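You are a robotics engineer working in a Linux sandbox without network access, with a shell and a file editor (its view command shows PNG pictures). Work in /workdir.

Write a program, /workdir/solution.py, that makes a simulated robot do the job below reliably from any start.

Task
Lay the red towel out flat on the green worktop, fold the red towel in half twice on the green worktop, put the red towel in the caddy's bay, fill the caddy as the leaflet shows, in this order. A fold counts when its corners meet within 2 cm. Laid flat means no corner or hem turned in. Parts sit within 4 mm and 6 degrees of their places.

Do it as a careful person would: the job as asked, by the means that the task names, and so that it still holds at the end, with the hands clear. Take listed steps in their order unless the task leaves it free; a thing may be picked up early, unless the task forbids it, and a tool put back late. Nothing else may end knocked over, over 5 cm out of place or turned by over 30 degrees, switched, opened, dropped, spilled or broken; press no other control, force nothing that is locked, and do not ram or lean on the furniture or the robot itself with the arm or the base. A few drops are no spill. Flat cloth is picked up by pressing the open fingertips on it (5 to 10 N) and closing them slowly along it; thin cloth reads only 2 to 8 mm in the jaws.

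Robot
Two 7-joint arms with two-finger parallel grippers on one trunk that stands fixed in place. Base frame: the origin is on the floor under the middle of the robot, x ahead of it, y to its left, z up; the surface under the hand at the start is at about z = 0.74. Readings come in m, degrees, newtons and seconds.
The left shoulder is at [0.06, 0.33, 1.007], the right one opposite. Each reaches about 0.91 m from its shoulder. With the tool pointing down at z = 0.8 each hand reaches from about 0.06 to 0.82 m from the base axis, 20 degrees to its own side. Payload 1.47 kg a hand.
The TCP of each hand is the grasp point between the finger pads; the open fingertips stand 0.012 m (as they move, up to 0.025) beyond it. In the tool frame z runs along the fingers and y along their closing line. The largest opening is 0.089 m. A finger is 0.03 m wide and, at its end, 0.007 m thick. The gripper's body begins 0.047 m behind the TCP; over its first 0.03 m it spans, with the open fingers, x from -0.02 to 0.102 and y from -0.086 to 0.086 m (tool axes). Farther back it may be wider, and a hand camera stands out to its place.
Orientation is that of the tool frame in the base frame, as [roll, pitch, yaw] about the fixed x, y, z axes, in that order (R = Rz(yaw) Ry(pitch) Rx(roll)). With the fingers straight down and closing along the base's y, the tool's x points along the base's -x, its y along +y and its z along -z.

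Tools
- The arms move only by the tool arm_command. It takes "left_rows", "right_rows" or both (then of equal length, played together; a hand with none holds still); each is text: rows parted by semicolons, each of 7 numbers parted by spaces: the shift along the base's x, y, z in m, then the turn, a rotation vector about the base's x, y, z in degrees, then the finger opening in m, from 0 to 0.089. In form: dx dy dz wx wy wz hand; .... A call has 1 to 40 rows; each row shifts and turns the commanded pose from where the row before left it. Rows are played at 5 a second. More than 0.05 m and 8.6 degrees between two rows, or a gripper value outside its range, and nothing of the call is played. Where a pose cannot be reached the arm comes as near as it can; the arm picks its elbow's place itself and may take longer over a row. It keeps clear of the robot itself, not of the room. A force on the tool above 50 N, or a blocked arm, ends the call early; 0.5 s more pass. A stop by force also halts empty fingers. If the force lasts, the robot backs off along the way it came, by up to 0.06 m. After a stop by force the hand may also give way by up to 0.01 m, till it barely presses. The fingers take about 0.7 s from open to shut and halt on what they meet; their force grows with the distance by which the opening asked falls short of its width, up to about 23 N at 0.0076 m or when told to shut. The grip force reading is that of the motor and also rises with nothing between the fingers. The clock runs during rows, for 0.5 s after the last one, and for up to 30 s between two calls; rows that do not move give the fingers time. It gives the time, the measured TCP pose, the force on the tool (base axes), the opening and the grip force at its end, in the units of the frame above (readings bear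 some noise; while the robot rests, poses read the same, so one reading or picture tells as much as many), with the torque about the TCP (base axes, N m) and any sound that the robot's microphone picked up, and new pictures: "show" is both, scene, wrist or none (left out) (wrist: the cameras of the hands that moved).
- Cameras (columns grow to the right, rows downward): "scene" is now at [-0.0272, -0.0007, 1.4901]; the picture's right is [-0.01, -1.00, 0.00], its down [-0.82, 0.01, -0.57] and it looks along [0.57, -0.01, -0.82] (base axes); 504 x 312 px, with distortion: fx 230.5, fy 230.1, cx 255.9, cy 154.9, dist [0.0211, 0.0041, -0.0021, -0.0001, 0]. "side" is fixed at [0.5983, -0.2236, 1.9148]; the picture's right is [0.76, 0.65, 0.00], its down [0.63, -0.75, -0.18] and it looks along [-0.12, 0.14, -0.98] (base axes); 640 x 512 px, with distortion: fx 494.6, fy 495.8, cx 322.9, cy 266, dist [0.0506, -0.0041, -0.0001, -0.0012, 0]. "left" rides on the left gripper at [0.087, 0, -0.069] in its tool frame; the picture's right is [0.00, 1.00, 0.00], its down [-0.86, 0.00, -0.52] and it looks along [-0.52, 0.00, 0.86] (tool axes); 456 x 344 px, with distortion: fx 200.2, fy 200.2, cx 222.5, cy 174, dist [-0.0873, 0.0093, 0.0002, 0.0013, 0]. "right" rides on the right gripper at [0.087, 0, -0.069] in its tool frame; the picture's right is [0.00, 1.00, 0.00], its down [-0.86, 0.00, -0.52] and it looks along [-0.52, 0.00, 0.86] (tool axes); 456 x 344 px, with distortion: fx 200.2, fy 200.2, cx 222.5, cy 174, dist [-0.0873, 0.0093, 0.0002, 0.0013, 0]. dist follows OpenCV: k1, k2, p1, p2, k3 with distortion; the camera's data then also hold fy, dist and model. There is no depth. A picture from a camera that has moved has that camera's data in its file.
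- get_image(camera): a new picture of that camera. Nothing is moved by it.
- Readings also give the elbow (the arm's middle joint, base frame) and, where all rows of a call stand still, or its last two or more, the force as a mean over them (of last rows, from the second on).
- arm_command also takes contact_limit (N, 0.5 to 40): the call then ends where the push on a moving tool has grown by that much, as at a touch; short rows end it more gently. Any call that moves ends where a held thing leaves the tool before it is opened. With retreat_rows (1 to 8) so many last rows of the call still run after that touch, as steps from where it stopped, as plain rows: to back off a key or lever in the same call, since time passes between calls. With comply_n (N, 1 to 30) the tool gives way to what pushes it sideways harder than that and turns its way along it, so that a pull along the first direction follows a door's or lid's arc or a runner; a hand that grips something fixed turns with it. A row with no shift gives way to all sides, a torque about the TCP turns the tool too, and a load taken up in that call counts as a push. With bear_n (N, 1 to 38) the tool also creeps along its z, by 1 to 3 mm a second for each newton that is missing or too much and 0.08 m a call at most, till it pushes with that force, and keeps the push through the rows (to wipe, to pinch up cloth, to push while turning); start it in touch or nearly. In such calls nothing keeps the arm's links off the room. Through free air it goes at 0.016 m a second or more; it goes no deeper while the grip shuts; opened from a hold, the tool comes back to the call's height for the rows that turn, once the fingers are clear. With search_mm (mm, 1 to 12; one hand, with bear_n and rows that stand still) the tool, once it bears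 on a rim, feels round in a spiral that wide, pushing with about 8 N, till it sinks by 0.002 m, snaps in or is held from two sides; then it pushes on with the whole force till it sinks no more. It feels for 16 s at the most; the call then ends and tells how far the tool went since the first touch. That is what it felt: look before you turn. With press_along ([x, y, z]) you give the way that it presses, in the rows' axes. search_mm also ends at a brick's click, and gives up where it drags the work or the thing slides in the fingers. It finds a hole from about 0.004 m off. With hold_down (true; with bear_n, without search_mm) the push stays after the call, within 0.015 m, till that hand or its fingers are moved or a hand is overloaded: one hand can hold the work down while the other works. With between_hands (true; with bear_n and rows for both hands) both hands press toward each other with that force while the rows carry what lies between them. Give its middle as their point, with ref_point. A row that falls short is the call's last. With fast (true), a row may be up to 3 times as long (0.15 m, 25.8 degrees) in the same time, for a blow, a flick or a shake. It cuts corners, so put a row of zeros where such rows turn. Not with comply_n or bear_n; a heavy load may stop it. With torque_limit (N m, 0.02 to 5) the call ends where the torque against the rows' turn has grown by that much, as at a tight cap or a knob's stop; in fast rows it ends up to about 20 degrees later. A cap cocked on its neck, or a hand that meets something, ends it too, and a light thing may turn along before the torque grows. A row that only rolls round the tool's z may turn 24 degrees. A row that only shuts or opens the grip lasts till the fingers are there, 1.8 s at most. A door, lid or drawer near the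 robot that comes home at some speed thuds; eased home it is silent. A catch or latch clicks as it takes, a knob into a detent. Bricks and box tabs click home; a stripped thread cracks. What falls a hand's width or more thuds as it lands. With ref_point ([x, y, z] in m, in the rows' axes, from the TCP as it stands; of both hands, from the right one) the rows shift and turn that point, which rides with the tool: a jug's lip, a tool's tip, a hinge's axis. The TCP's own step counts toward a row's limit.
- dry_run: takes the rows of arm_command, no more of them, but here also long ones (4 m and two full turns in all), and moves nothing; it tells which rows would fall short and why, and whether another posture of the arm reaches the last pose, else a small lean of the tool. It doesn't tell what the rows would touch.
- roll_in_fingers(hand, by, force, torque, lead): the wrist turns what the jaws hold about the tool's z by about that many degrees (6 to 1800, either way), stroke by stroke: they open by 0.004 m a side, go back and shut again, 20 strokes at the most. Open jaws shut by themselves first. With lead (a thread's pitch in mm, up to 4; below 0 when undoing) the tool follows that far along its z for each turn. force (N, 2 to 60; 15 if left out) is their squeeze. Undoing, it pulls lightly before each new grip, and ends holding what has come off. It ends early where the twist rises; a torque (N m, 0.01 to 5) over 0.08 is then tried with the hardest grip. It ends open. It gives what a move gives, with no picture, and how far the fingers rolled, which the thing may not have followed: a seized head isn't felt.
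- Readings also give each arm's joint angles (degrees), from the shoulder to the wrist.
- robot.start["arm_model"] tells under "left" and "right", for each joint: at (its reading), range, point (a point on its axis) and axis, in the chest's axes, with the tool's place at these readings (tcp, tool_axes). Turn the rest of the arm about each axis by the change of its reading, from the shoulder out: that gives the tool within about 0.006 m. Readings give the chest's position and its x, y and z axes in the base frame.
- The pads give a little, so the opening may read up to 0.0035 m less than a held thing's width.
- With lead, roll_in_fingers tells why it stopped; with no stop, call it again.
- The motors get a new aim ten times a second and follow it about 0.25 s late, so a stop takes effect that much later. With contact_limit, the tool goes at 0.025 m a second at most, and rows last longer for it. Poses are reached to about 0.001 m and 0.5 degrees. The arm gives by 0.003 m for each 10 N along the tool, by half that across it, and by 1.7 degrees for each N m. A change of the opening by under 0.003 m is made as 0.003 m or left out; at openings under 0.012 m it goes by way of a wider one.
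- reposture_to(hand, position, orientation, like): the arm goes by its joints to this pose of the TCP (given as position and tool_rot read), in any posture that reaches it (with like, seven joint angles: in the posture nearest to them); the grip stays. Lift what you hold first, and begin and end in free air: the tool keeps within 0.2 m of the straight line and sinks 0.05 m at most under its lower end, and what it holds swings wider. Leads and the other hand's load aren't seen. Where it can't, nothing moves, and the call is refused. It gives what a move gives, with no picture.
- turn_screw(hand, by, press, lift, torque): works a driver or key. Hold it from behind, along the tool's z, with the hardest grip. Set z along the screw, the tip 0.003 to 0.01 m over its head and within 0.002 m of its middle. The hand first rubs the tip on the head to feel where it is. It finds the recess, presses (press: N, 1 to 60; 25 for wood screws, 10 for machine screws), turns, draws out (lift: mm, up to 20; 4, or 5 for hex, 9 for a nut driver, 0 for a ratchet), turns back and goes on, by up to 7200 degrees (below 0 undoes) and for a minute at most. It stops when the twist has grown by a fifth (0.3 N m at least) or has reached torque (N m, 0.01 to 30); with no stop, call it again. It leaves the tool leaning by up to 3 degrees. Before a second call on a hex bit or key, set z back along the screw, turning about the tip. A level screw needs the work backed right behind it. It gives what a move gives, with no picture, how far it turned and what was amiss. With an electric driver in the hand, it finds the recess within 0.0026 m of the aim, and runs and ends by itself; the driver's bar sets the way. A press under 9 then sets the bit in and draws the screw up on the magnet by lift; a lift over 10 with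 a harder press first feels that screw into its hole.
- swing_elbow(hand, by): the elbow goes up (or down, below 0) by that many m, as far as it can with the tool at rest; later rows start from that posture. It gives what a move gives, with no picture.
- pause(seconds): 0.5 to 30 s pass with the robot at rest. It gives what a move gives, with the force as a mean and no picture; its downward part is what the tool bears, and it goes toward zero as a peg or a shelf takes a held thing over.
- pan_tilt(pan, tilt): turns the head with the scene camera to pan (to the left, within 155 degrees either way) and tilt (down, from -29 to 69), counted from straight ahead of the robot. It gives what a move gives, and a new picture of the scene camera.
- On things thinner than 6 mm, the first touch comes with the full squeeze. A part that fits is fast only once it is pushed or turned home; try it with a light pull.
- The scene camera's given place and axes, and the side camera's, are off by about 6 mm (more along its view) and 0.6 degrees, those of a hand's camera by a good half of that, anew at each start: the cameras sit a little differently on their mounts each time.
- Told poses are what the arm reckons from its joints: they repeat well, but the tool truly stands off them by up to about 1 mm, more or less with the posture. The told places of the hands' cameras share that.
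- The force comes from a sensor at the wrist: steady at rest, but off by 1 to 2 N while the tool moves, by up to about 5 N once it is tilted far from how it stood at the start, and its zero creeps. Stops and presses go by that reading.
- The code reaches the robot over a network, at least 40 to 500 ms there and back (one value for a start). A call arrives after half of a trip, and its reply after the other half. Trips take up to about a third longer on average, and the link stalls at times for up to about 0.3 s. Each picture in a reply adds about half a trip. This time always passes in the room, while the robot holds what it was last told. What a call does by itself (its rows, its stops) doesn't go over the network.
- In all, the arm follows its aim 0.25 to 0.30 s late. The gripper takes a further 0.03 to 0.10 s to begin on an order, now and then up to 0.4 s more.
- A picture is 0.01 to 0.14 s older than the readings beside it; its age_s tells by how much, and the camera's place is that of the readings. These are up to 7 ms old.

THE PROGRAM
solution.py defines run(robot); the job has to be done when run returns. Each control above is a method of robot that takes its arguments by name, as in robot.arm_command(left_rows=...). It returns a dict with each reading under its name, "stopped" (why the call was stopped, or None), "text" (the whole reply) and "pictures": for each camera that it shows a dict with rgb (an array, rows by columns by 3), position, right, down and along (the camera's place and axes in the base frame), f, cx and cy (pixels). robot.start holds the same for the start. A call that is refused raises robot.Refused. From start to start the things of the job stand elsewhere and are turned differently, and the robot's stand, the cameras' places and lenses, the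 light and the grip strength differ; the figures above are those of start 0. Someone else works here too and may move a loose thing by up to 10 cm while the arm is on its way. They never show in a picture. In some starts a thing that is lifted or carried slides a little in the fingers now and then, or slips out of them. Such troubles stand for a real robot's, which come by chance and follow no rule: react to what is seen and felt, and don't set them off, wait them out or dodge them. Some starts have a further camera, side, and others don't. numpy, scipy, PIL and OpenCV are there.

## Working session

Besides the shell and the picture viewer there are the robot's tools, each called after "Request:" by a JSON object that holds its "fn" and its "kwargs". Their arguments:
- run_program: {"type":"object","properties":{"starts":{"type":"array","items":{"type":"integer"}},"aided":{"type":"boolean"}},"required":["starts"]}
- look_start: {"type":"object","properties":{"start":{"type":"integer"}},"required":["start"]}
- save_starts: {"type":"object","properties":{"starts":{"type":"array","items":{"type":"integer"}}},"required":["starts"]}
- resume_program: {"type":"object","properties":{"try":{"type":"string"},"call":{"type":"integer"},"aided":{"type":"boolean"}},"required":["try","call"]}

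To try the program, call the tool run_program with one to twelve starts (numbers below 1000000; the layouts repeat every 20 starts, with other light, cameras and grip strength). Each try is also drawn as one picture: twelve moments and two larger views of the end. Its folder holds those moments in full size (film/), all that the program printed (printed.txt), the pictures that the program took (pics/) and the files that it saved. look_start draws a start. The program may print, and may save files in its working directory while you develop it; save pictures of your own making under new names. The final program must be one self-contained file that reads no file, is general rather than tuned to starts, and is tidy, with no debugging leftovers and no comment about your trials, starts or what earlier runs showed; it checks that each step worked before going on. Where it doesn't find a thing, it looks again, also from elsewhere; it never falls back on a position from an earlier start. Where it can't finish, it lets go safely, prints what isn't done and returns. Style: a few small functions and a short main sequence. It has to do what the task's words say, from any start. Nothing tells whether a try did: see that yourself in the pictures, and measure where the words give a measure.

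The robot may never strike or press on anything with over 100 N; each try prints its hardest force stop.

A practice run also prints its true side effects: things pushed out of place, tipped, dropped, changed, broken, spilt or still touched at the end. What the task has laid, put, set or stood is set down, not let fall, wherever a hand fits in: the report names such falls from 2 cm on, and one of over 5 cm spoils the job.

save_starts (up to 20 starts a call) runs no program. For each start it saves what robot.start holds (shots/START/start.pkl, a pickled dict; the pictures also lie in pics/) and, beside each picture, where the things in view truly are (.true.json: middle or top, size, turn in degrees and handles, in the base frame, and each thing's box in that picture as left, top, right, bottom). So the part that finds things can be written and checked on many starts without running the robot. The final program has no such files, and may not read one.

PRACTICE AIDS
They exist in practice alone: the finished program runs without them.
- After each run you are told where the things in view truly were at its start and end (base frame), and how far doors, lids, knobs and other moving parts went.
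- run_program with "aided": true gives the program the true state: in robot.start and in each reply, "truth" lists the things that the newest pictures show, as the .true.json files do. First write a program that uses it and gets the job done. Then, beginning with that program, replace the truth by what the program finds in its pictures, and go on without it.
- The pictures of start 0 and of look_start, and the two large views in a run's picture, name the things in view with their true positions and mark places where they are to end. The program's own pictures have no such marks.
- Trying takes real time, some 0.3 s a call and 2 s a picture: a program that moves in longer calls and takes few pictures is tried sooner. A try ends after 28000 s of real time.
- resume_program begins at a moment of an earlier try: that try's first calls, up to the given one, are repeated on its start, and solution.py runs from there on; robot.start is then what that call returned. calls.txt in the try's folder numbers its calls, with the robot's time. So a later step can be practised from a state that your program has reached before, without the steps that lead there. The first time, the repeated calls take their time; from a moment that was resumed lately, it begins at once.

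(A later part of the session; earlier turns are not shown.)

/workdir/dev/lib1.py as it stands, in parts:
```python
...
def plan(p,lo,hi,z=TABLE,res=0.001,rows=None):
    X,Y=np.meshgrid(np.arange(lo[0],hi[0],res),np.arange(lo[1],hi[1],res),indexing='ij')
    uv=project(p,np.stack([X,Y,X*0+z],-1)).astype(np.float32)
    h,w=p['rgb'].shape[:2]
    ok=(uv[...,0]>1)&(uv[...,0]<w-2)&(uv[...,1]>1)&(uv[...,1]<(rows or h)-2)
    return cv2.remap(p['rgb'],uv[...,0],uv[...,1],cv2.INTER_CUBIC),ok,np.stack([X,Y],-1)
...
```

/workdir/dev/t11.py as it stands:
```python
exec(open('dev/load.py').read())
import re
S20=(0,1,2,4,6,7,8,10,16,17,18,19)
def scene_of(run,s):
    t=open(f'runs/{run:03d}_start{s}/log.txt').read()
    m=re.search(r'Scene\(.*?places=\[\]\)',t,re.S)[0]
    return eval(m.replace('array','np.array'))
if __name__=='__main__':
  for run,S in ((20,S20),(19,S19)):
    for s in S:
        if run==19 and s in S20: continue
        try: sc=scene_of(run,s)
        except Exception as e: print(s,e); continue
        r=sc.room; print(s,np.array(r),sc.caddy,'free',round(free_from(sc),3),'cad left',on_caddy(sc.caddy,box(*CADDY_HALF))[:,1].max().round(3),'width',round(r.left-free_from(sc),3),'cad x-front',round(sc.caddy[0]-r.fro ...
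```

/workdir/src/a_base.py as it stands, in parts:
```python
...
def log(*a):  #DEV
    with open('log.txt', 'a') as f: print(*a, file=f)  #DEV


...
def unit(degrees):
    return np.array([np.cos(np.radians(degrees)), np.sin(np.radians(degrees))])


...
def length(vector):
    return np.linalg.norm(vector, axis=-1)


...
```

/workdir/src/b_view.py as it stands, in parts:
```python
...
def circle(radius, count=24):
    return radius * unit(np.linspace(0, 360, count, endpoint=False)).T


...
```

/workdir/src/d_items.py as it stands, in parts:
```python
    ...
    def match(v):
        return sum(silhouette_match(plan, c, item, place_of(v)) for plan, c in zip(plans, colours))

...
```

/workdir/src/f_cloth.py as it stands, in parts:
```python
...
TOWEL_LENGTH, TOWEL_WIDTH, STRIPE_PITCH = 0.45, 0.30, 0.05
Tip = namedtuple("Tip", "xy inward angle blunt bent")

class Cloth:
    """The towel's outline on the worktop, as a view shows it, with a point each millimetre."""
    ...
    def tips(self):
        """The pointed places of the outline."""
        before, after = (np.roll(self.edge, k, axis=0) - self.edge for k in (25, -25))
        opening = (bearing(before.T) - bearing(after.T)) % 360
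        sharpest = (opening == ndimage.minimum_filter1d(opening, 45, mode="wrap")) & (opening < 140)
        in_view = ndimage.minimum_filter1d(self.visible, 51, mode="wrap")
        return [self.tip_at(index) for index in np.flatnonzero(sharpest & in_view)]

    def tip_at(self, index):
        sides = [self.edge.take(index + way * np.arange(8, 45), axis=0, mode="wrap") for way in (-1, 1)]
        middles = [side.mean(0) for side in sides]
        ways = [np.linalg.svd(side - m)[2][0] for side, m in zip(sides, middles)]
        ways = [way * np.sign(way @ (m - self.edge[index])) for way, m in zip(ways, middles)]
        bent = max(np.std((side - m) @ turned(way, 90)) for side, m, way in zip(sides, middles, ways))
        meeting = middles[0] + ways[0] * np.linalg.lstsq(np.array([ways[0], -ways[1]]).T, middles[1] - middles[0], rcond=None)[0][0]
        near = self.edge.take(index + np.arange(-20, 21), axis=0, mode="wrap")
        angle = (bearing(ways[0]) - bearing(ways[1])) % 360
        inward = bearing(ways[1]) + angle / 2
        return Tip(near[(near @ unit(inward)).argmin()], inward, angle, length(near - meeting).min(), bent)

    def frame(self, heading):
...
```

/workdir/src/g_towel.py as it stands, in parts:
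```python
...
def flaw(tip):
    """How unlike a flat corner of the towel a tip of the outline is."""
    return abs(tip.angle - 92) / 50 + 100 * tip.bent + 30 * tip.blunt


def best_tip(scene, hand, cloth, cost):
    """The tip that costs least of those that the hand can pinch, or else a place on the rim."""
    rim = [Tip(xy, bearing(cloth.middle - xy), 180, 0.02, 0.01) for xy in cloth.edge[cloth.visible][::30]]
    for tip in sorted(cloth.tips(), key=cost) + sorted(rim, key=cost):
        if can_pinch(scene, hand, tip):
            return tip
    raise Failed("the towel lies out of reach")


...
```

View /workdir/view/b.png

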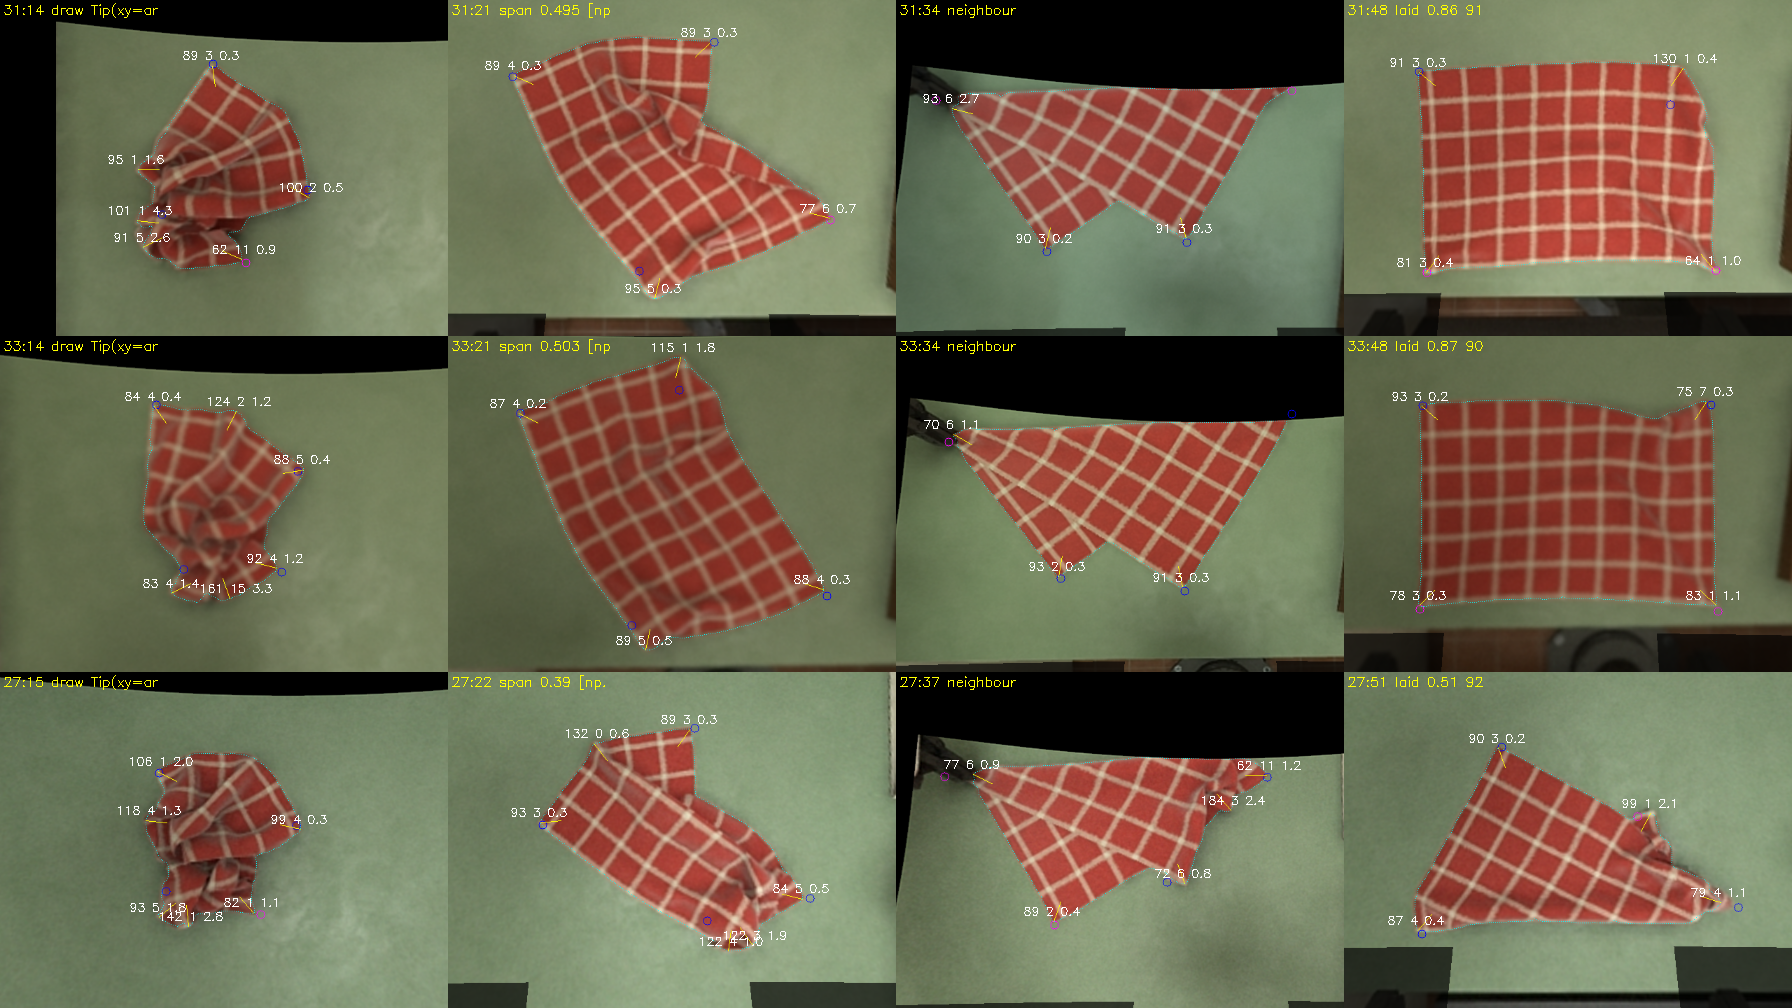

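View /workdir/view/a.png

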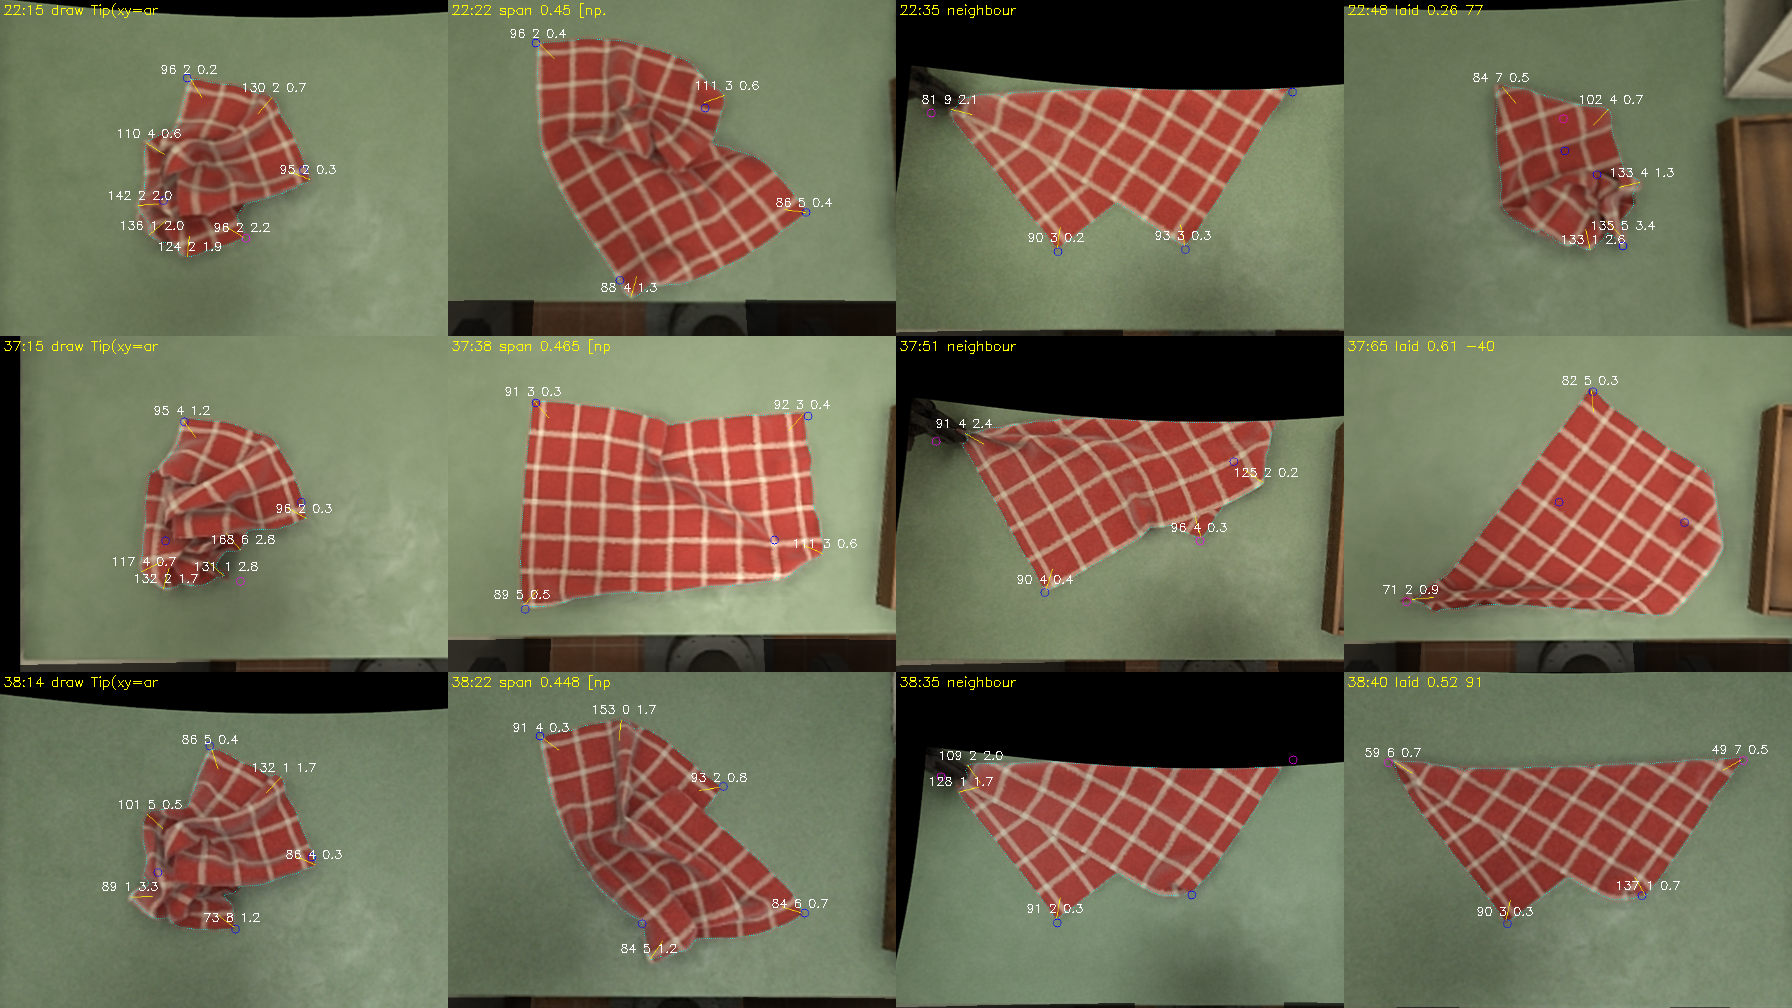

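```bash
cd /workdir && for s in 22 33; do echo "== $s"; n=$(grep -n 'FAILED the towel slipped' runs/029_start$s/log.txt | head -1 | cut -d: -f1); sed -n "$((n-8)),$((n+1))p" runs/029_start$s/log.txt | sed -E 's/ j\[[^]]*\]//g' | cut -c1-260; done; grep -c 'towel slipped' runs/029_start*/log.txt; grep -h -o 'corner of the towel was missed' runs/029_start*/log.txt | wc -l; cat src/a_base.py src/e_scene.py
```

```text
== 22
corner right Tip(xy=array([0.449, 0.124]), inward=np.float64(11.41658814348336), angle=np.float64(93.03418534776105), blunt=np.float64(0.0028211481867944895), bent=np.float64(0.0003388704775050967))
#36 t=101.2 (3.6) R [0.485 0.131 0.83 ] [11  0  0] F[0.0, 0.1, 0.1] w0.0497 
#37 t=102.3 (1.1) R [0.485 0.132 0.769] [12  0  0] F[0.0, 0.2, 0.6] w0.0497 
#38 t=106.3 (4.0) R [0.487 0.134 0.766] [11  0  0] F[-0.8, 0.1, 7.7] w0.0023 
#39 t=107.5 (1.2) L [0.648 0.45  0.829] [90  0  0] F[-1.0, -2.2, -0.6] w0.0029 R [0.486 0.132 0.823] [12  0  0] F[0.9, 1.7, -0.2] w0.0023 
#40 t=109.0 (1.5) L [0.652 0.459 0.83 ] [90  0  0] F[-0.4, -0.3, -0.2] w0.0 R [0.481 0.123 0.824] [12  0  0] F[0.0, 0.1, 0.1] w0.0023 stopped in row 4 (left hand): the held thing left the tool; the commanded pose is now the measured one
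stretch 0.37652566456846404 True
#41 t=112.8 (3.8) L [0.748 0.395 1.069] [135  13   1] F[-0.6, -0.1, -0.1] w0.0 R [0.744 0.02  1.07 ] [45 28 14] F[0.0, -0.5, -1.8] w0.0023 
FAILED the towel slipped
#42 t=117.2 (4.4) R [0.507 0.044 0.789] [45  0  0] F[0.0, 0.1, 0.3] w0.0023 
== 33
#85 t=225.5 (3.2) R [ 0.502 -0.048  0.87 ] [93  0  0] F[-0.2, 0.5, 0.0] w0.0592 
#86 t=227.7 (2.2) R [ 0.513 -0.001  0.83 ] [124   0   0] F[-0.4, 0.4, 0.0] w0.0493 
#87 t=228.7 (1.0) L [0.524 0.365 0.769] [47  0  0] F[0.6, 0.6, 0.5] w0.0504 R [ 0.513 -0.001  0.769] [123   0   0] F[-0.2, 0.4, 0.1] w0.0493 
#88 t=232.7 (4.0) L [0.526 0.365 0.766] [47  0  0] F[0.4, 0.0, 6.6] w0.0024 R [0.513 0.002 0.767] [124   0   0] F[-0.7, 1.0, 7.2] w0.0018 
#89 t=233.9 (1.2) L [0.524 0.365 0.826] [47  0  0] F[-0.2, -0.6, -0.4] w0.0024 R [ 0.512 -0.001  0.825] [124   0   0] F[-0.2, 1.6, -0.6] w0.0018 
#90 t=235.2 (1.3) L [0.525 0.368 0.826] [47  0  0] F[0.1, -2.1, 0.1] w0.0024 R [ 0.512 -0.003  0.826] [124   0   0] F[-0.3, 2.9, -0.3] w0.001 stopped in row 4 (left hand): the force on the tool changed by as much as was asked; the commanded pose now li
stretch 0.3713311773138494 True
#91 t=237.8 (2.6) L [0.339 0.377 1.07 ] [90  0  0] F[0.2, -2.5, 0.1] w0.0024 R [0.337 0.011 1.07 ] [90  0  0] F[-0.1, 3.6, -0.4] w0.0007 
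FAILED the towel slipped
#92 t=240.2 (2.4) L [0.547 0.377 1.021] [90  0  0] F[0.4, 0.3, 0.4] w0.0024 stopped in row 9 (right hand): the held thing left the tool; the commanded pose is now the measured one
runs/029_start20/log.txt:0
runs/029_start21/log.txt:0
runs/029_start22/log.txt:1
runs/029_start23/log.txt:0
runs/029_start24/log.txt:0
runs/029_start27/log.txt:0
runs/029_start31/log.txt:0
runs/029_start33/log.txt:1
runs/029_start34/log.txt:0
runs/029_start36/log.txt:0
runs/029_start37/log.txt:0
runs/029_start38/log.txt:0
0
"""Lay a towel flat, fold it twice, stow it in the caddy's bay and fill the caddy's holes.

A hand's pose is the array [x, y, z, heading, lean x, lean y, opening]: the heading is the
bearing from the TCP to the hand's camera, the lean is how far the fingers point off the vertical.
"""
import os, pickle, time  #DEV
from collections import namedtuple
from itertools import chain

import cv2
import numpy as np
from scipy import ndimage, optimize
from scipy.spatial.transform import Rotation

LEFT, RIGHT = "left", "right"
SHOULDER = {LEFT: np.array([0.06, 0.33, 1.007]), RIGHT: np.array([0.06, -0.33, 1.007])}
OPEN = 0.089
TABLE = 0.74
UP = np.array([0.0, 0.0, 1.0])
np.set_printoptions(precision=3, suppress=True, linewidth=200)  #DEV
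def log(*a):  #DEV
    with open('log.txt', 'a') as f: print(*a, file=f)  #DEV


class Failed(Exception):
    """A step did not work out."""


# ---------------------------------------------------------------- geometry

def unit(degrees):
    return np.array([np.cos(np.radians(degrees)), np.sin(np.radians(degrees))])


def bearing(vector):
    return np.degrees(np.arctan2(vector[1], vector[0]))


def wrap(degrees, period=360.0):
    return (degrees + period / 2) % period - period / 2


def length(vector):
    return np.linalg.norm(vector, axis=-1)


def turned(points, degrees):
    return np.asarray(points) @ np.array([unit(degrees), unit(degrees + 90)])


def pose(xy, z, heading, opening, lean=(0, 0)):
    return np.array([xy[0], xy[1], z, heading, lean[0], lean[1], opening], float)


def changed(old, shift=(0, 0, 0), z=None, heading=None, lean=None, opening=None):
    new = old.copy()
    new[:len(shift)] += shift
    for index, value in ((2, z), (3, heading), (slice(4, 6), lean), (6, opening)):
        if value is not None:
            new[index] = value
    return new


def attitude(p):
    return Rotation.from_rotvec([p[5], -p[4], 0], degrees=True) * Rotation.from_euler("xz", [180, p[3]], degrees=True)


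def azimuth(hand, xy):
    return bearing(np.asarray(xy)[:2] - SHOULDER[hand][:2])


def wrist(hand, p):
    """Where a pose puts the wrist, counted from the shoulder."""
    outward = np.append(unit(azimuth(hand, p)), 0)
    along = attitude(p).apply(UP)
    across = outward - along * (outward @ along)
    return p[:3] - 0.247 * along - 0.076 * across / length(across) - SHOULDER[hand]


def wrist_out(hand, p):
    return wrist(hand, p)[:2] @ unit(azimuth(hand, p))


def reachable(hand, p):
    """Whether the wrist is within reach and off the shoulder's vertical."""
    return wrist_out(hand, p) > 0.12 and 0.16 < length(wrist(hand, p)) < 0.635


def in_reach(hand, p, toward=None):
    """The pose, leant as little as makes it reachable: along a bearing, or else to or from the shoulder."""
    way = unit(azimuth(hand, p) if toward is None else toward)
    leant = (changed(p, lean=p[4:6] + extra * way) for extra in sorted(range(-60, 61), key=abs))
    return next((q for q in leant if reachable(hand, q)), p)


def turnable(hand, xy, heading):
    """The heading nearest to the wanted one that the wrist's last joint allows at this place."""
    return azimuth(hand, xy) + np.clip(wrap(heading - azimuth(hand, xy)), -165, 165)


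# ---------------------------------------------------------------- arms

class Arms:
    """Moves the hands through poses and takes their pictures."""

    def __init__(self, robot):
        self.robot = robot
        self.state = robot.start
        self.opening = {LEFT: OPEN, RIGHT: OPEN}
        self.camera_shift = {LEFT: np.zeros(3), RIGHT: np.zeros(3)}
        self.n = 0; self.things = {}  #DEV
        for h in self.opening:  #DEV
            self.opening[h] = 0.0 if self.state[h + '_finger_force'] > 8 or self.state[h + '_grip_width'] < 0.009 else min(OPEN, self.state[h + '_grip_width'])  #DEV

    def at(self, hand):
        turn = Rotation.from_euler("xyz", self.state[hand + "_tool_rot"], degrees=True)
        along = turn.apply([0, 0, 1])
        lean = unit(bearing(along)) * np.degrees(np.arccos(np.clip(-along[2], -1, 1)))
        heading = bearing((Rotation.from_rotvec([-lean[1], lean[0], 0], degrees=True) * turn).apply([1, 0, 0]))
        place = self.state[hand + "_position"]
        wound = azimuth(hand, place) + self.state[hand + "_joint angles"][6] * (1 if hand == LEFT else -1)
        return pose(place, place[2], wound + wrap(heading - wound), self.opening[hand], lean)

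    def width(self, hand):
        return self.state[hand + "_grip_width"]

    def move(self, paths, step=0.045, rest=0, **options):
        """Go through each hand's list of poses, leg by leg together; tells whether the hands fell short."""
        paths = {hand: np.vstack([self.at(hand), path]) for hand, path in paths.items()}
        rows = {hand: [] for hand in paths}
        for leg in range(len(next(iter(paths.values()))) - 1):
            spans = [path[leg + 1] - path[leg] for path in paths.values()]
            count = max(max(length(s[:3]) / step, (abs(s[3]) + length(s[4:6])) / 8, 1) for s in spans)
            for hand, path in paths.items():
                poses = np.linspace(path[leg], path[leg + 1], int(np.ceil(count)) + 1)
                rows[hand] += [[*(b[:3] - a[:3]), *(attitude(b) * attitude(a).inv()).as_rotvec(degrees=True), b[6]]
                               for a, b in zip(poses, poses[1:])]
        self.play({hand: r + [[0] * 6 + r[-1][6:]] * rest for hand, r in rows.items()}, **options)
        return bool(self.state["stopped"]) or any(length(self.at(hand)[:3] - path[-1, :3]) > 0.012 for hand, path in paths.items())

    def play(self, rows, **options):
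        """Play rows in calls that each turn the hands by a limited angle, since the elbows swing along."""
        rows = {hand: np.array(r, float) for hand, r in rows.items()}
        while len(next(iter(rows.values()))):
            count = min(40, *(np.sum(np.cumsum(abs(r[:, 5])) < 95) for r in rows.values()))
            for hand in rows:
                self.mind_elbow(hand)
            texts = {hand + "_rows": ";".join(" ".join(f"{v:.5f}" for v in row) for row in r[:count]) for hand, r in rows.items()}
            t0 = self.state['time_s']  #DEV
            self.state = self.robot.arm_command(**texts, **options)
            self.opening.update({hand: r[:count][-1, 6] for hand, r in rows.items()})
            self.n += 1; s = self.state  #DEV
            short = [l[:130] for l in s['text'].split('\n') if 'out of reach' in l or 'sound' in l or 'clear of' in l or 'first touch' in l]  #DEV
            log(f"#{self.n} t={s['time_s']:.1f} ({s['time_s']-t0:.1f})", *[f"{h[0].upper()} {self.at(h)[:3]} {self.at(h)[3:6].round().astype(int)} F{s[h+'_force']} w{s[h+'_grip_width']} j{np.round(s[h+'_joint angles']).astype(int)}" for h in rows], (s['stopped'] or '')[:110], *short)  #DEV
            for t in s.get('truth') or []:  #DEV
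                if t['name'] == 'red towel' and getattr(self, 'trace', 0): log('   T', np.round(np.array(t['own_corners']) * 1000).astype(int).tolist())  #DEV
            if self.state["stopped"]:
                return
            rows = {hand: r[count:] for hand, r in rows.items()}

    def mind_elbow(self, hand):
        """Raise an elbow that has swung aside, where it might meet a wall."""
        reach = wrist(hand, self.at(hand))
        elbow = self.state[hand + "_elbow"] - SHOULDER[hand]
        aside = elbow[:2] @ unit(bearing(reach) + 90)
        if abs(aside) > 0.02 + 0.35 * length(np.cross(elbow, reach)) / length(reach):
            self.state = self.robot.swing_elbow(hand=hand, by=0.3)
            self.n += 1; log(f"#{self.n} t={self.state['time_s']:.1f} swing", hand, elbow, self.state[hand + '_elbow'] - SHOULDER[hand], self.state['stopped'])  #DEV

    def unwind(self, hand, p):
        """Go by the joints to a pose, with the elbow up and the wrist in the middle of its range."""
        swing = azimuth(hand, p) * (-1 if hand == LEFT else 1)
        self.state = self.robot.reposture_to(hand=hand, position=list(p[:3]), like=[swing, -30, 0, 135, 0, 60, swing],
                                             orientation=list(attitude(p).as_euler("xyz", degrees=True)))
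        self.n += 1; log(f"#{self.n} t={self.state['time_s']:.1f} reposture", hand, self.state[hand + '_joint angles'], self.state['stopped'])  #DEV

    def look(self, hand):
        reply = self.robot.get_image(camera=hand)
        self.n += 1; self.things.update({t['name']: t for t in reply.get('truth') or []})  #DEV
        pickle.dump({'pic': reply['pictures'][hand], 'truth': dict(self.things), 'at': self.at(hand), 'hand': hand, 'shift': self.camera_shift[hand], 'width': self.width(hand)}, open(f'p{self.n:03d}.pkl', 'wb'))  #DEV
        t = self.things.get('red towel'); log(f'#{self.n} look', hand, *([np.round(np.array(t['own_corners']) * 1000).astype(int).tolist(), t['lies_open']] if t else []))  #DEV
        return View(reply["pictures"][hand], self.camera_shift[hand], self.width(hand))


# ---------------------------------------------------------------- keeping clear, looking about

def shell(low, high):
    """Points on the faces of a box, about 2 cm apart."""
    axes = [np.linspace(a, b, int((b - a) / 0.02) + 2) for a, b in zip(low, high)]
    points = np.stack(np.meshgrid(*axes), -1).reshape(-1, 3)
    return points[(np.isclose(points, low) | np.isclose(points, high)).any(1)]


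HAND_BODY = np.vstack([shell((-0.02, -0.086, -0.077), (0.102, 0.086, -0.047)),
                       shell((-0.05, -0.06, -0.15), (0.115, 0.06, -0.077))])


def hand_points(p, load=None):
    half = max(p[6] / 2, load.radius if load else 0)
    finger = np.array([[x, half + y, z] for x in (-0.015, 0.015) for y, z in ((0.008, 0.015), (0.012, -0.015), (0.03, -0.045))])
    points = [HAND_BODY, finger, finger * [1, -1, 1]]
    if load:
        points.append(surface([(0, load.radius), (0.04, load.radius)], Place(load.grip * UP, -UP)))
    return attitude(p).apply(np.vstack(points)) + p[:3]


def clearance(scene, p, load=None, but=None):
    """The gap between the hand with its load and the walls, leaflet, caddy and condiments other than one."""
    room, points = scene.room, hand_points(p, load)
    x, y, z = points.T
    leaflet = [0.94 * (room.leaflet_foot - x) + 0.34 * (z - TABLE), y - room.leaflet_left, room.right + 0.1 - y, z - TABLE - 0.27]
    caddy = [*(abs(turned(points[:, :2] - scene.caddy[:2], -scene.caddy[2])) - CADDY_HALF).T, z - RIM]
    gaps = [y - room.right, room.left - y, room.leaflet_foot + 0.2 - x, np.max(leaflet, axis=0), np.max(caddy, axis=0)]
    for item, place in scene.places:
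        if item is not but:
            up = np.clip((points - place.foot) @ place.axis, 0, item.height - item.radius)
            gaps.append(length(points - place.foot - np.outer(up, place.axis)) - item.radius)
    return np.min(gaps)


def wrist_allows(hand, p):
    return abs(p[3] - azimuth(hand, p)) < 168


def viewpoint(hand, xy, height, heading=0.0):
    """The pose whose camera sees this place from above, at this height over the worktop."""
    way = unit(heading)
    for lean in (20, 12, 4, -4, -12):
        back = 0.087 - 0.0015 * lean + height * np.tan(np.radians(lean - 15))
        p = pose(xy - way * back, TABLE + height - 0.095, heading, OPEN, way * lean)
        if wrist_out(hand, p) > 0.15:
            break
    return in_reach(hand, p)


def travel(arms, hand, goal, over):
    """Go to a pose: up, across at no less than a height, and down."""
    start = arms.at(hand)
    high = [in_reach(hand, changed(p, z=max(start[2], goal[2], over))) for p in (start, goal)]
    if arms.move({hand: high + [goal]}):
        raise Failed(f"the {hand} hand did not get to its place")


def look_from(arms, hand, xy, height, heading=0.0, over=0.95):
    travel(arms, hand, viewpoint(hand, np.asarray(xy, float), height, heading), over)
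    return arms.look(hand)


Scene = namedtuple("Scene", "room caddy places")
REST = {LEFT: pose((0.33, 0.3), 1.27, 0, OPEN, (20, 0)), RIGHT: pose((0.33, -0.33), 1.27, 0, OPEN, (20, 0))}


def park(arms, hand):
    travel(arms, hand, in_reach(hand, pose((0.38, 1.1 * SHOULDER[hand][1]), 1.12, 0, OPEN)), 0.95)


def get_ready(arms):
    """Bring both hands to rest above the worktop, cameras forward, and survey it."""
    arms.move({hand: [changed(arms.at(hand), z=1.1), changed(REST[hand], z=1.15, heading=arms.at(hand)[3], lean=(0, 0))] for hand in REST})
    for hand in REST:
        arms.unwind(hand, REST[hand])
    views = {hand: arms.look(hand) for hand in REST}
    room = find_room(views.values())
    return Scene(room, locate_caddy(arms, room, [views[RIGHT]]), [])


def locate_caddy(arms, room, views=(), empty=range(4)):
    spots = [(room.front + x, room.right + y) for x, y in ((0.17, 0.45), (0.22, 0.35), (0.2, 0.55))]
    for view in chain(views, (look_from(arms, RIGHT, spot, 0.42) for spot in spots)):
        caddy = find_caddy(view, room, empty)
        if caddy is not None:
            return caddy
    raise Failed("the caddy was not found")


def calibrate(arms, scene, hand):
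    """Find where the hand's camera sits, from its fingertips against the bare worktop."""
    for x, y in ((0.2, 0.0), (0.26, 0.05), (0.23, -0.03)):
        spot = (scene.room.front + x, free_from(scene) + 0.1 + y)
        travel(arms, hand, in_reach(hand, pose(spot, 0.86, 0, OPEN)), 1.05)
        shift, contrast = camera_shift(arms.look(hand), arms.width(hand))
        log('shift', hand, shift * 1000, contrast)  #DEV
        if contrast > 0.3 and length(shift) < 0.015:
            arms.camera_shift[hand] = shift
            break
    park(arms, hand)


def free_from(scene):
    """The y from which the worktop, to the left of the caddy and the leaflet, is free for the towel."""
    return max(on_caddy(scene.caddy, box(*CADDY_HALF))[:, 1].max() + 0.04, scene.room.leaflet_left + 0.08)
```

```bash
cd /workdir
cp src/g_towel.py dev/g_towel_029.py; cat src/b_view.py; sed -n 1,200p dev/t12.py; cat dev/mk.sh dev/mkr.sh dev/load.py
```

```text
# ---------------------------------------------------------------- pictures

MOUNT = np.array([0.0868, 0.0, -0.07])
CAMERA_AXES = np.array([[0, 1, 0], [-0.856, 0, -0.517], [-0.517, 0, 0.856]])


class View:
    """A hand camera's picture, with colours told against the worktop's green."""

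    def __init__(self, picture, shift, opening):
        self.picture = picture
        self.tool_axes = CAMERA_AXES.T @ np.array([picture["right"], picture["down"], picture["along"]])
        self.eye = picture["position"] + shift @ self.tool_axes
        rgb = cv2.GaussianBlur(picture["rgb"].astype(np.float32), (0, 0), 0.7) + 3
        tones = np.log(np.dstack([rgb[..., 0] / rgb[..., 1], rgb[..., 2] / rgb[..., 1], rgb.mean(-1)]))
        green = (abs(tones[..., 0] + tones[..., 1] + 0.38) < 0.13) & (abs(tones[..., 1] + 0.26) < 0.18) & (tones[..., 2] > 3.5)
        worktop = np.median(tones[green], axis=0) if green.sum() > 500 else np.array([-0.1, -0.26, 4.8], np.float32)
        self.tones = tones - worktop
        self.clear = np.ones(green.shape, np.uint8)
        self.clear[199:] = 0
        if opening > 0.085:
            self.clear[:300, 165:280] = 1

    def pixels(self, points):
        p = self.picture
        rays = np.asarray(points, float) - self.eye
        depth = np.maximum(rays @ p["along"], 1e-6)
        x, y = rays @ p["right"] / depth, rays @ p["down"] / depth
        k1, k2, p1, p2, k3 = p["dist"]
        r2 = np.minimum(x * x + y * y, 4)
        radial = 1 + r2 * (k1 + r2 * (k2 + r2 * k3))
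        columns = p["f"] * (x * radial + 2 * p1 * x * y + p2 * (r2 + 2 * x * x)) + p["cx"]
        rows = p["fy"] * (y * radial + p1 * (r2 + 2 * y * y) + 2 * p2 * x * y) + p["cy"]
        return np.array([rows, columns])



class Plan:
    """A view redrawn as a map of a level plane; what the camera does not see is NaN."""

    def __init__(self, view, low, high, z=TABLE, step=0.001):
        self.low, self.z, self.step, self.eye = np.array(low), z, step, view.eye
        self.xy = grid(low, high, step)
        rows, columns = view.pixels(np.dstack([self.xy, np.full(self.xy.shape[:2], z)])).astype(np.float32)
        tones = cv2.remap(view.tones, columns, rows, cv2.INTER_LINEAR)
        self.seen = cv2.remap(view.clear, columns, rows, cv2.INTER_NEAREST) > 0
        tones[~self.seen] = np.nan
        self.red, self.blue, self.light = np.moveaxis(tones, -1, 0)

    def cells(self, xy):
        return (np.asarray(xy) - self.low) / self.step

    def sample(self, layer, xy):
        return ndimage.map_coordinates(layer, np.moveaxis(self.cells(xy), -1, 0), order=1, cval=np.nan, output=float)

    def shadow(self, points):
        """Where points in space are seen on the plane."""
        return self.eye[:2] + (points[:, :2] - self.eye[:2]) * (self.eye[2] - self.z) / (self.eye[2] - points[:, 2:])


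def grid(low, high, step):
    return np.stack(np.meshgrid(np.arange(low[0], high[0], step), np.arange(low[1], high[1], step), indexing="ij"), -1)


def circle(radius, count=24):
    return radius * unit(np.linspace(0, 360, count, endpoint=False)).T


def box(half_x, half_y):
    return np.array([[1, 1], [-1, 1], [-1, -1], [1, -1], [1, 1]]) * [half_x, half_y]


def ramp(values, zero, one):
    return np.clip((values - zero) / (one - zero), 0, 1)


def blobs(mask, least):
    """The connected parts of a mask that have at least so many cells, the largest first."""
    labels, _ = ndimage.label(mask)
    sizes = np.bincount(labels.ravel())[1:]
    return [labels == index + 1 for index in np.argsort(-sizes) if sizes[index] >= least]


def outline(corners, count):
    return np.concatenate([np.linspace(a, b, count + 2)[1:-1] for a, b in zip(corners, corners[1:])])


def climb(score, start, steps):
    """The parameters near the start that give the highest score."""
    simplex = np.vstack([np.zeros(len(start)), np.eye(len(start))])
    found = optimize.minimize(lambda v: -score(start + v * steps), simplex[0], method="Nelder-Mead",
                              options={"initial_simplex": simplex, "xatol": 0.02, "fatol": 1e-3})
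    return start + found.x * steps


def finger_edges(opening, margin):
    """Points round the silhouette of both open fingertips, in the tool frame."""
    front, back, tip = 0.016 + margin, 0.0132 + margin, 0.0097 + margin
    inner, outer = opening / 2 - margin, opening / 2 + 0.0075 + margin
    edge = outline(np.array([[front, outer, -0.004], [front, outer, tip], [front, inner, tip],
                             [-back, inner, tip], [-back, inner, -0.008]]), 8)
    return np.vstack([edge, edge * [1, -1, 1]])


def camera_shift(view, opening):
    """How far the camera sits from its told place, from where it sees the fingertips, and how clearly it does."""
    def contrast(shift, margin):
        inside, outside = (view.pixels(view.eye + (finger_edges(opening, m) - MOUNT - shift) @ view.tool_axes)
                           for m in (-margin, margin))
        return np.mean(ndimage.map_coordinates(shade, outside, order=1) - ndimage.map_coordinates(shade, inside, order=1))

    shade = np.exp(view.tones[..., 2])
    shift = np.zeros(3)
    for margin in (0.005, 0.002, 0.0007):
        shift = climb(lambda s: contrast(s, margin), shift, margin)
    return shift, contrast(shift, 0.002)
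exec(open('dev/t11.py').read().split("if __name__")[0])
def draw(cl,view,truth=None,half=0.22,sc=1.0,centre=None,extra=None):
    p=cl.plan; rows,cols=view.pixels(np.dstack([p.xy,np.full(p.xy.shape[:2],p.z)])).astype(np.float32)
    im=cv2.remap(view.picture['rgb'][...,::-1].copy(),cols,rows,cv2.INTER_CUBIC); im[~p.seen]//=3
    c=lambda xy:tuple(np.int32(p.cells(xy[:2])[::-1]).tolist())
    for e in cl.edge[::3]: cv2.circle(im,c(e),0,(255,255,0),-1)
    if truth is not None:
        for i,o in enumerate(np.array(truth)): cv2.circle(im,c(o),6,(255,0,0) if o[2]<0.745 else (255,0,255),1)
    labs=[]
    for t in cl.tips():
        cv2.line(im,c(t.xy),c(t.xy+unit(t.inward)*0.03),(0,255,255),1); labs.append((t.xy,f'{t.angle:.0f} {t.blunt*1000:.0f} {t.bent*1000:.1f}'))
    if extra: extra(im,c)
    m=np.int32(p.cells(cl.middle if centre is None else centre)); hx,hy=np.int32(np.broadcast_to(half,2)*1000)
    im=cv2.copyMakeBorder(im,400,400,400,400,0)[m[0]+400-hx:m[0]+400+hx,m[1]+400-hy:m[1]+400+hy][::-1,::-1].copy()
    im=cv2.resize(im,None,fx=sc,fy=sc)
    for xy,s in labs:
        q=(np.array([hx,hy])-(p.cells(xy)-m))*sc
        cv2.putText(im,s,(int(q[1])-30,int(q[0])-6),0,0.4,(255,255,255),1)
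    return im
if __name__=='__main__':
    ims=[]
    for s in S20:
        sc=scene_of(20,s); cs=calls(20,s)
        vs=[ld(20,s,c) for c in cs]; vs=[v for v in vs if v.d['hand']=='left'][-3:]
        v=vs[0]; cl=Cloth(v,sc); ims.append(draw(cl,v,v.d['truth']['red towel']['own_corners'],0.2))
    tile(ims,4)
# mk.sh main.py : dev build;  mk.sh : final build
cd /workdir
if [ -n "$1" ]; then cat src/[a-y]_*.py $1 > solution.py; else cat src/[a-z]_*.py | grep -v '#DEV' > solution.py; fi
python3 -m py_compile solution.py && wc -l solution.py
# mkr.sh run main.py : build with the scenes of an earlier run, for resume_program
python3 - "$1" > /tmp/head.py <<'P'
import sys,glob,re
print('SAVED={')
for d in sorted(glob.glob(f'runs/{int(sys.argv[1]):03d}_start*')):
    t=open(d+'/log.txt').read(); m=re.search(r'Scene\(.*?places=\[\]\)',t,re.S)
    if not m: continue
    sh={h:[float(x)/1000 for x in v.split()] for h,v in re.findall(r'shift (\w+) \[(.*?)\]',t)}
    print(d.split('start')[1],':(',' '.join(m[0].replace('array','np.array').split()),',',sh,'),')
print('''}
import re
TRY,START=map(int,re.findall(r'(\\d+)_start(\\d+)',os.getcwd())[0])
def resume(robot):
    arms=Arms(robot); scene,sh=SAVED[START]; log(scene)
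    for h in sh: arms.camera_shift[h]=np.array(sh[h]); log('shift',h,np.array(sh[h])*1000)
    return arms,scene
def HANG(arms):
    r=arms.robot.get_image(camera='scene'); arms.n+=1
    cv2.imwrite(f'h{arms.n:03d}.png',r['pictures']['scene']['rgb'][...,::-1])''')
P
cat /tmp/head.py "$2" > /tmp/main.py; sh dev/mk.sh /tmp/main.py
import glob,sys
for f in sorted(glob.glob('src/[a-y]_*.py')): exec(compile(open(f).read(),f,'exec'))
def log(*a): pass
def ld(run,s,c,shift=None):
    d=pickle.load(open(f'runs/{run:03d}_start{s}/p{c:03d}.pkl','rb'))
    v=View(d['pic'],d['shift'] if shift is None else shift,d['width']); v.d=d; return v
def calls(run,s): return [int(f[-7:-4]) for f in sorted(glob.glob(f'runs/{run:03d}_start{s}/p[0-9]*.pkl'))]
def tile(ims,cols,out='a'):
    H=max(i.shape[0] for i in ims);W=max(i.shape[1] for i in ims)
    ims=[cv2.copyMakeBorder(i,0,H-i.shape[0],0,W-i.shape[1],0) for i in ims]
    while len(ims)%cols: ims.append(ims[0]*0)
    cv2.imwrite('view/'+out+'.png',np.vstack([np.hstack(ims[i:i+cols]) for i in range(0,len(ims),cols)]))
S19=(2,3,5,6,9,11,12,13,14,15,17,18)
```

```bash
cd /workdir && python3 - <<'E'
import re
s=open('src/f_cloth.py').read()
s=s.replace('"xy inward angle blunt bent")','"xy inward angle blunt bent askew")')
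s=s.replace('''        return Tip(near[(near @ unit(inward)).argmin()], inward, angle, length(near - meeting).min(), bent)
''','''        xy = near[(near @ unit(inward)).argmin()]
        return Tip(xy, inward, angle, length(near - meeting).min(), bent, self.askew(xy + 0.04 * unit(inward), inward + 45))

    def askew(self, xy, heading):
        """How little the stripes round a place run along and across a heading, from 0 to 2."""
        near = ndimage.binary_erosion(self.mask & self.plan.seen, iterations=4) & (length(self.plan.xy - xy) < 0.045)
        along, across = np.gradient(self.plan.red)
        slope = (along + 1j * across)[near] * np.exp(-1j * np.radians(heading))
        return 1 - np.sum(abs(slope) ** 2 * np.cos(4 * np.angle(slope))) / (np.sum(abs(slope) ** 2) + 1e-9)
''')
open('src/f_cloth.py','w').write(s)
s=open('src/g_towel.py').read()
s=s.replace("180, 0.02, 0.01) for","180, 0.02, 0.01, 1) for")
open('src/g_towel.py','w').write(s)
E
cat > dev/t21.py <<'E'
exec(open('dev/t12.py').read().split("if __name__=='__main__':\n    ims")[0])
from multiprocessing import Pool
def job(a):
    run,s=a; out=[]; scn=scene_of(run,s); last=None; seen=set()
    for l in open(f'runs/{run:03d}_start{s}/log.txt'):
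        m=re.match(r'#(\d+) look',l)
        if m: last=int(m[1])
        if l.startswith(('draw','span','laid')) and last not in seen:
            seen.add(last); v=ld(run,s,last)
            try: cl=Cloth(v,scn)
            except Failed: continue
            tr=np.array(v.d['truth']['red towel']['own_corners'])
            for t in cl.tips():
                d=length(tr[:,:2]-t.xy); out.append((s,last,d.min(),t.angle,t.blunt,t.bent,t.askew,flaw(t)))
    return out
R=np.array(sum(Pool(8).map(job,[(29,s) for s in (20,21,22,23,24,27,31,33,34,36,37,38)]),[]))
np.save('/tmp/tips.npy',R)
im=np.full((500,800,3),255,np.uint8)
for r in R:
    cv2.circle(im,(int(min(r[7],1.98)*400),int(min(r[6],1.24)*400)),3,(0,160,0) if r[2]<0.012 else (0,200,255) if r[2]<0.02 else (0,0,255),-1)
for k in range(1,5): cv2.line(im,(k*200,0),(k*200,500),(200,200,200)); cv2.line(im,(0,k*100),(800,k*100),(200,200,200))
cv2.imwrite('view/a.png',im); print(len(R))
E
nproc; time python3 dev/t21.py
```

```text
2
583
real	0m17.870s
user	0m30.546s
sys	0m2.830s
```

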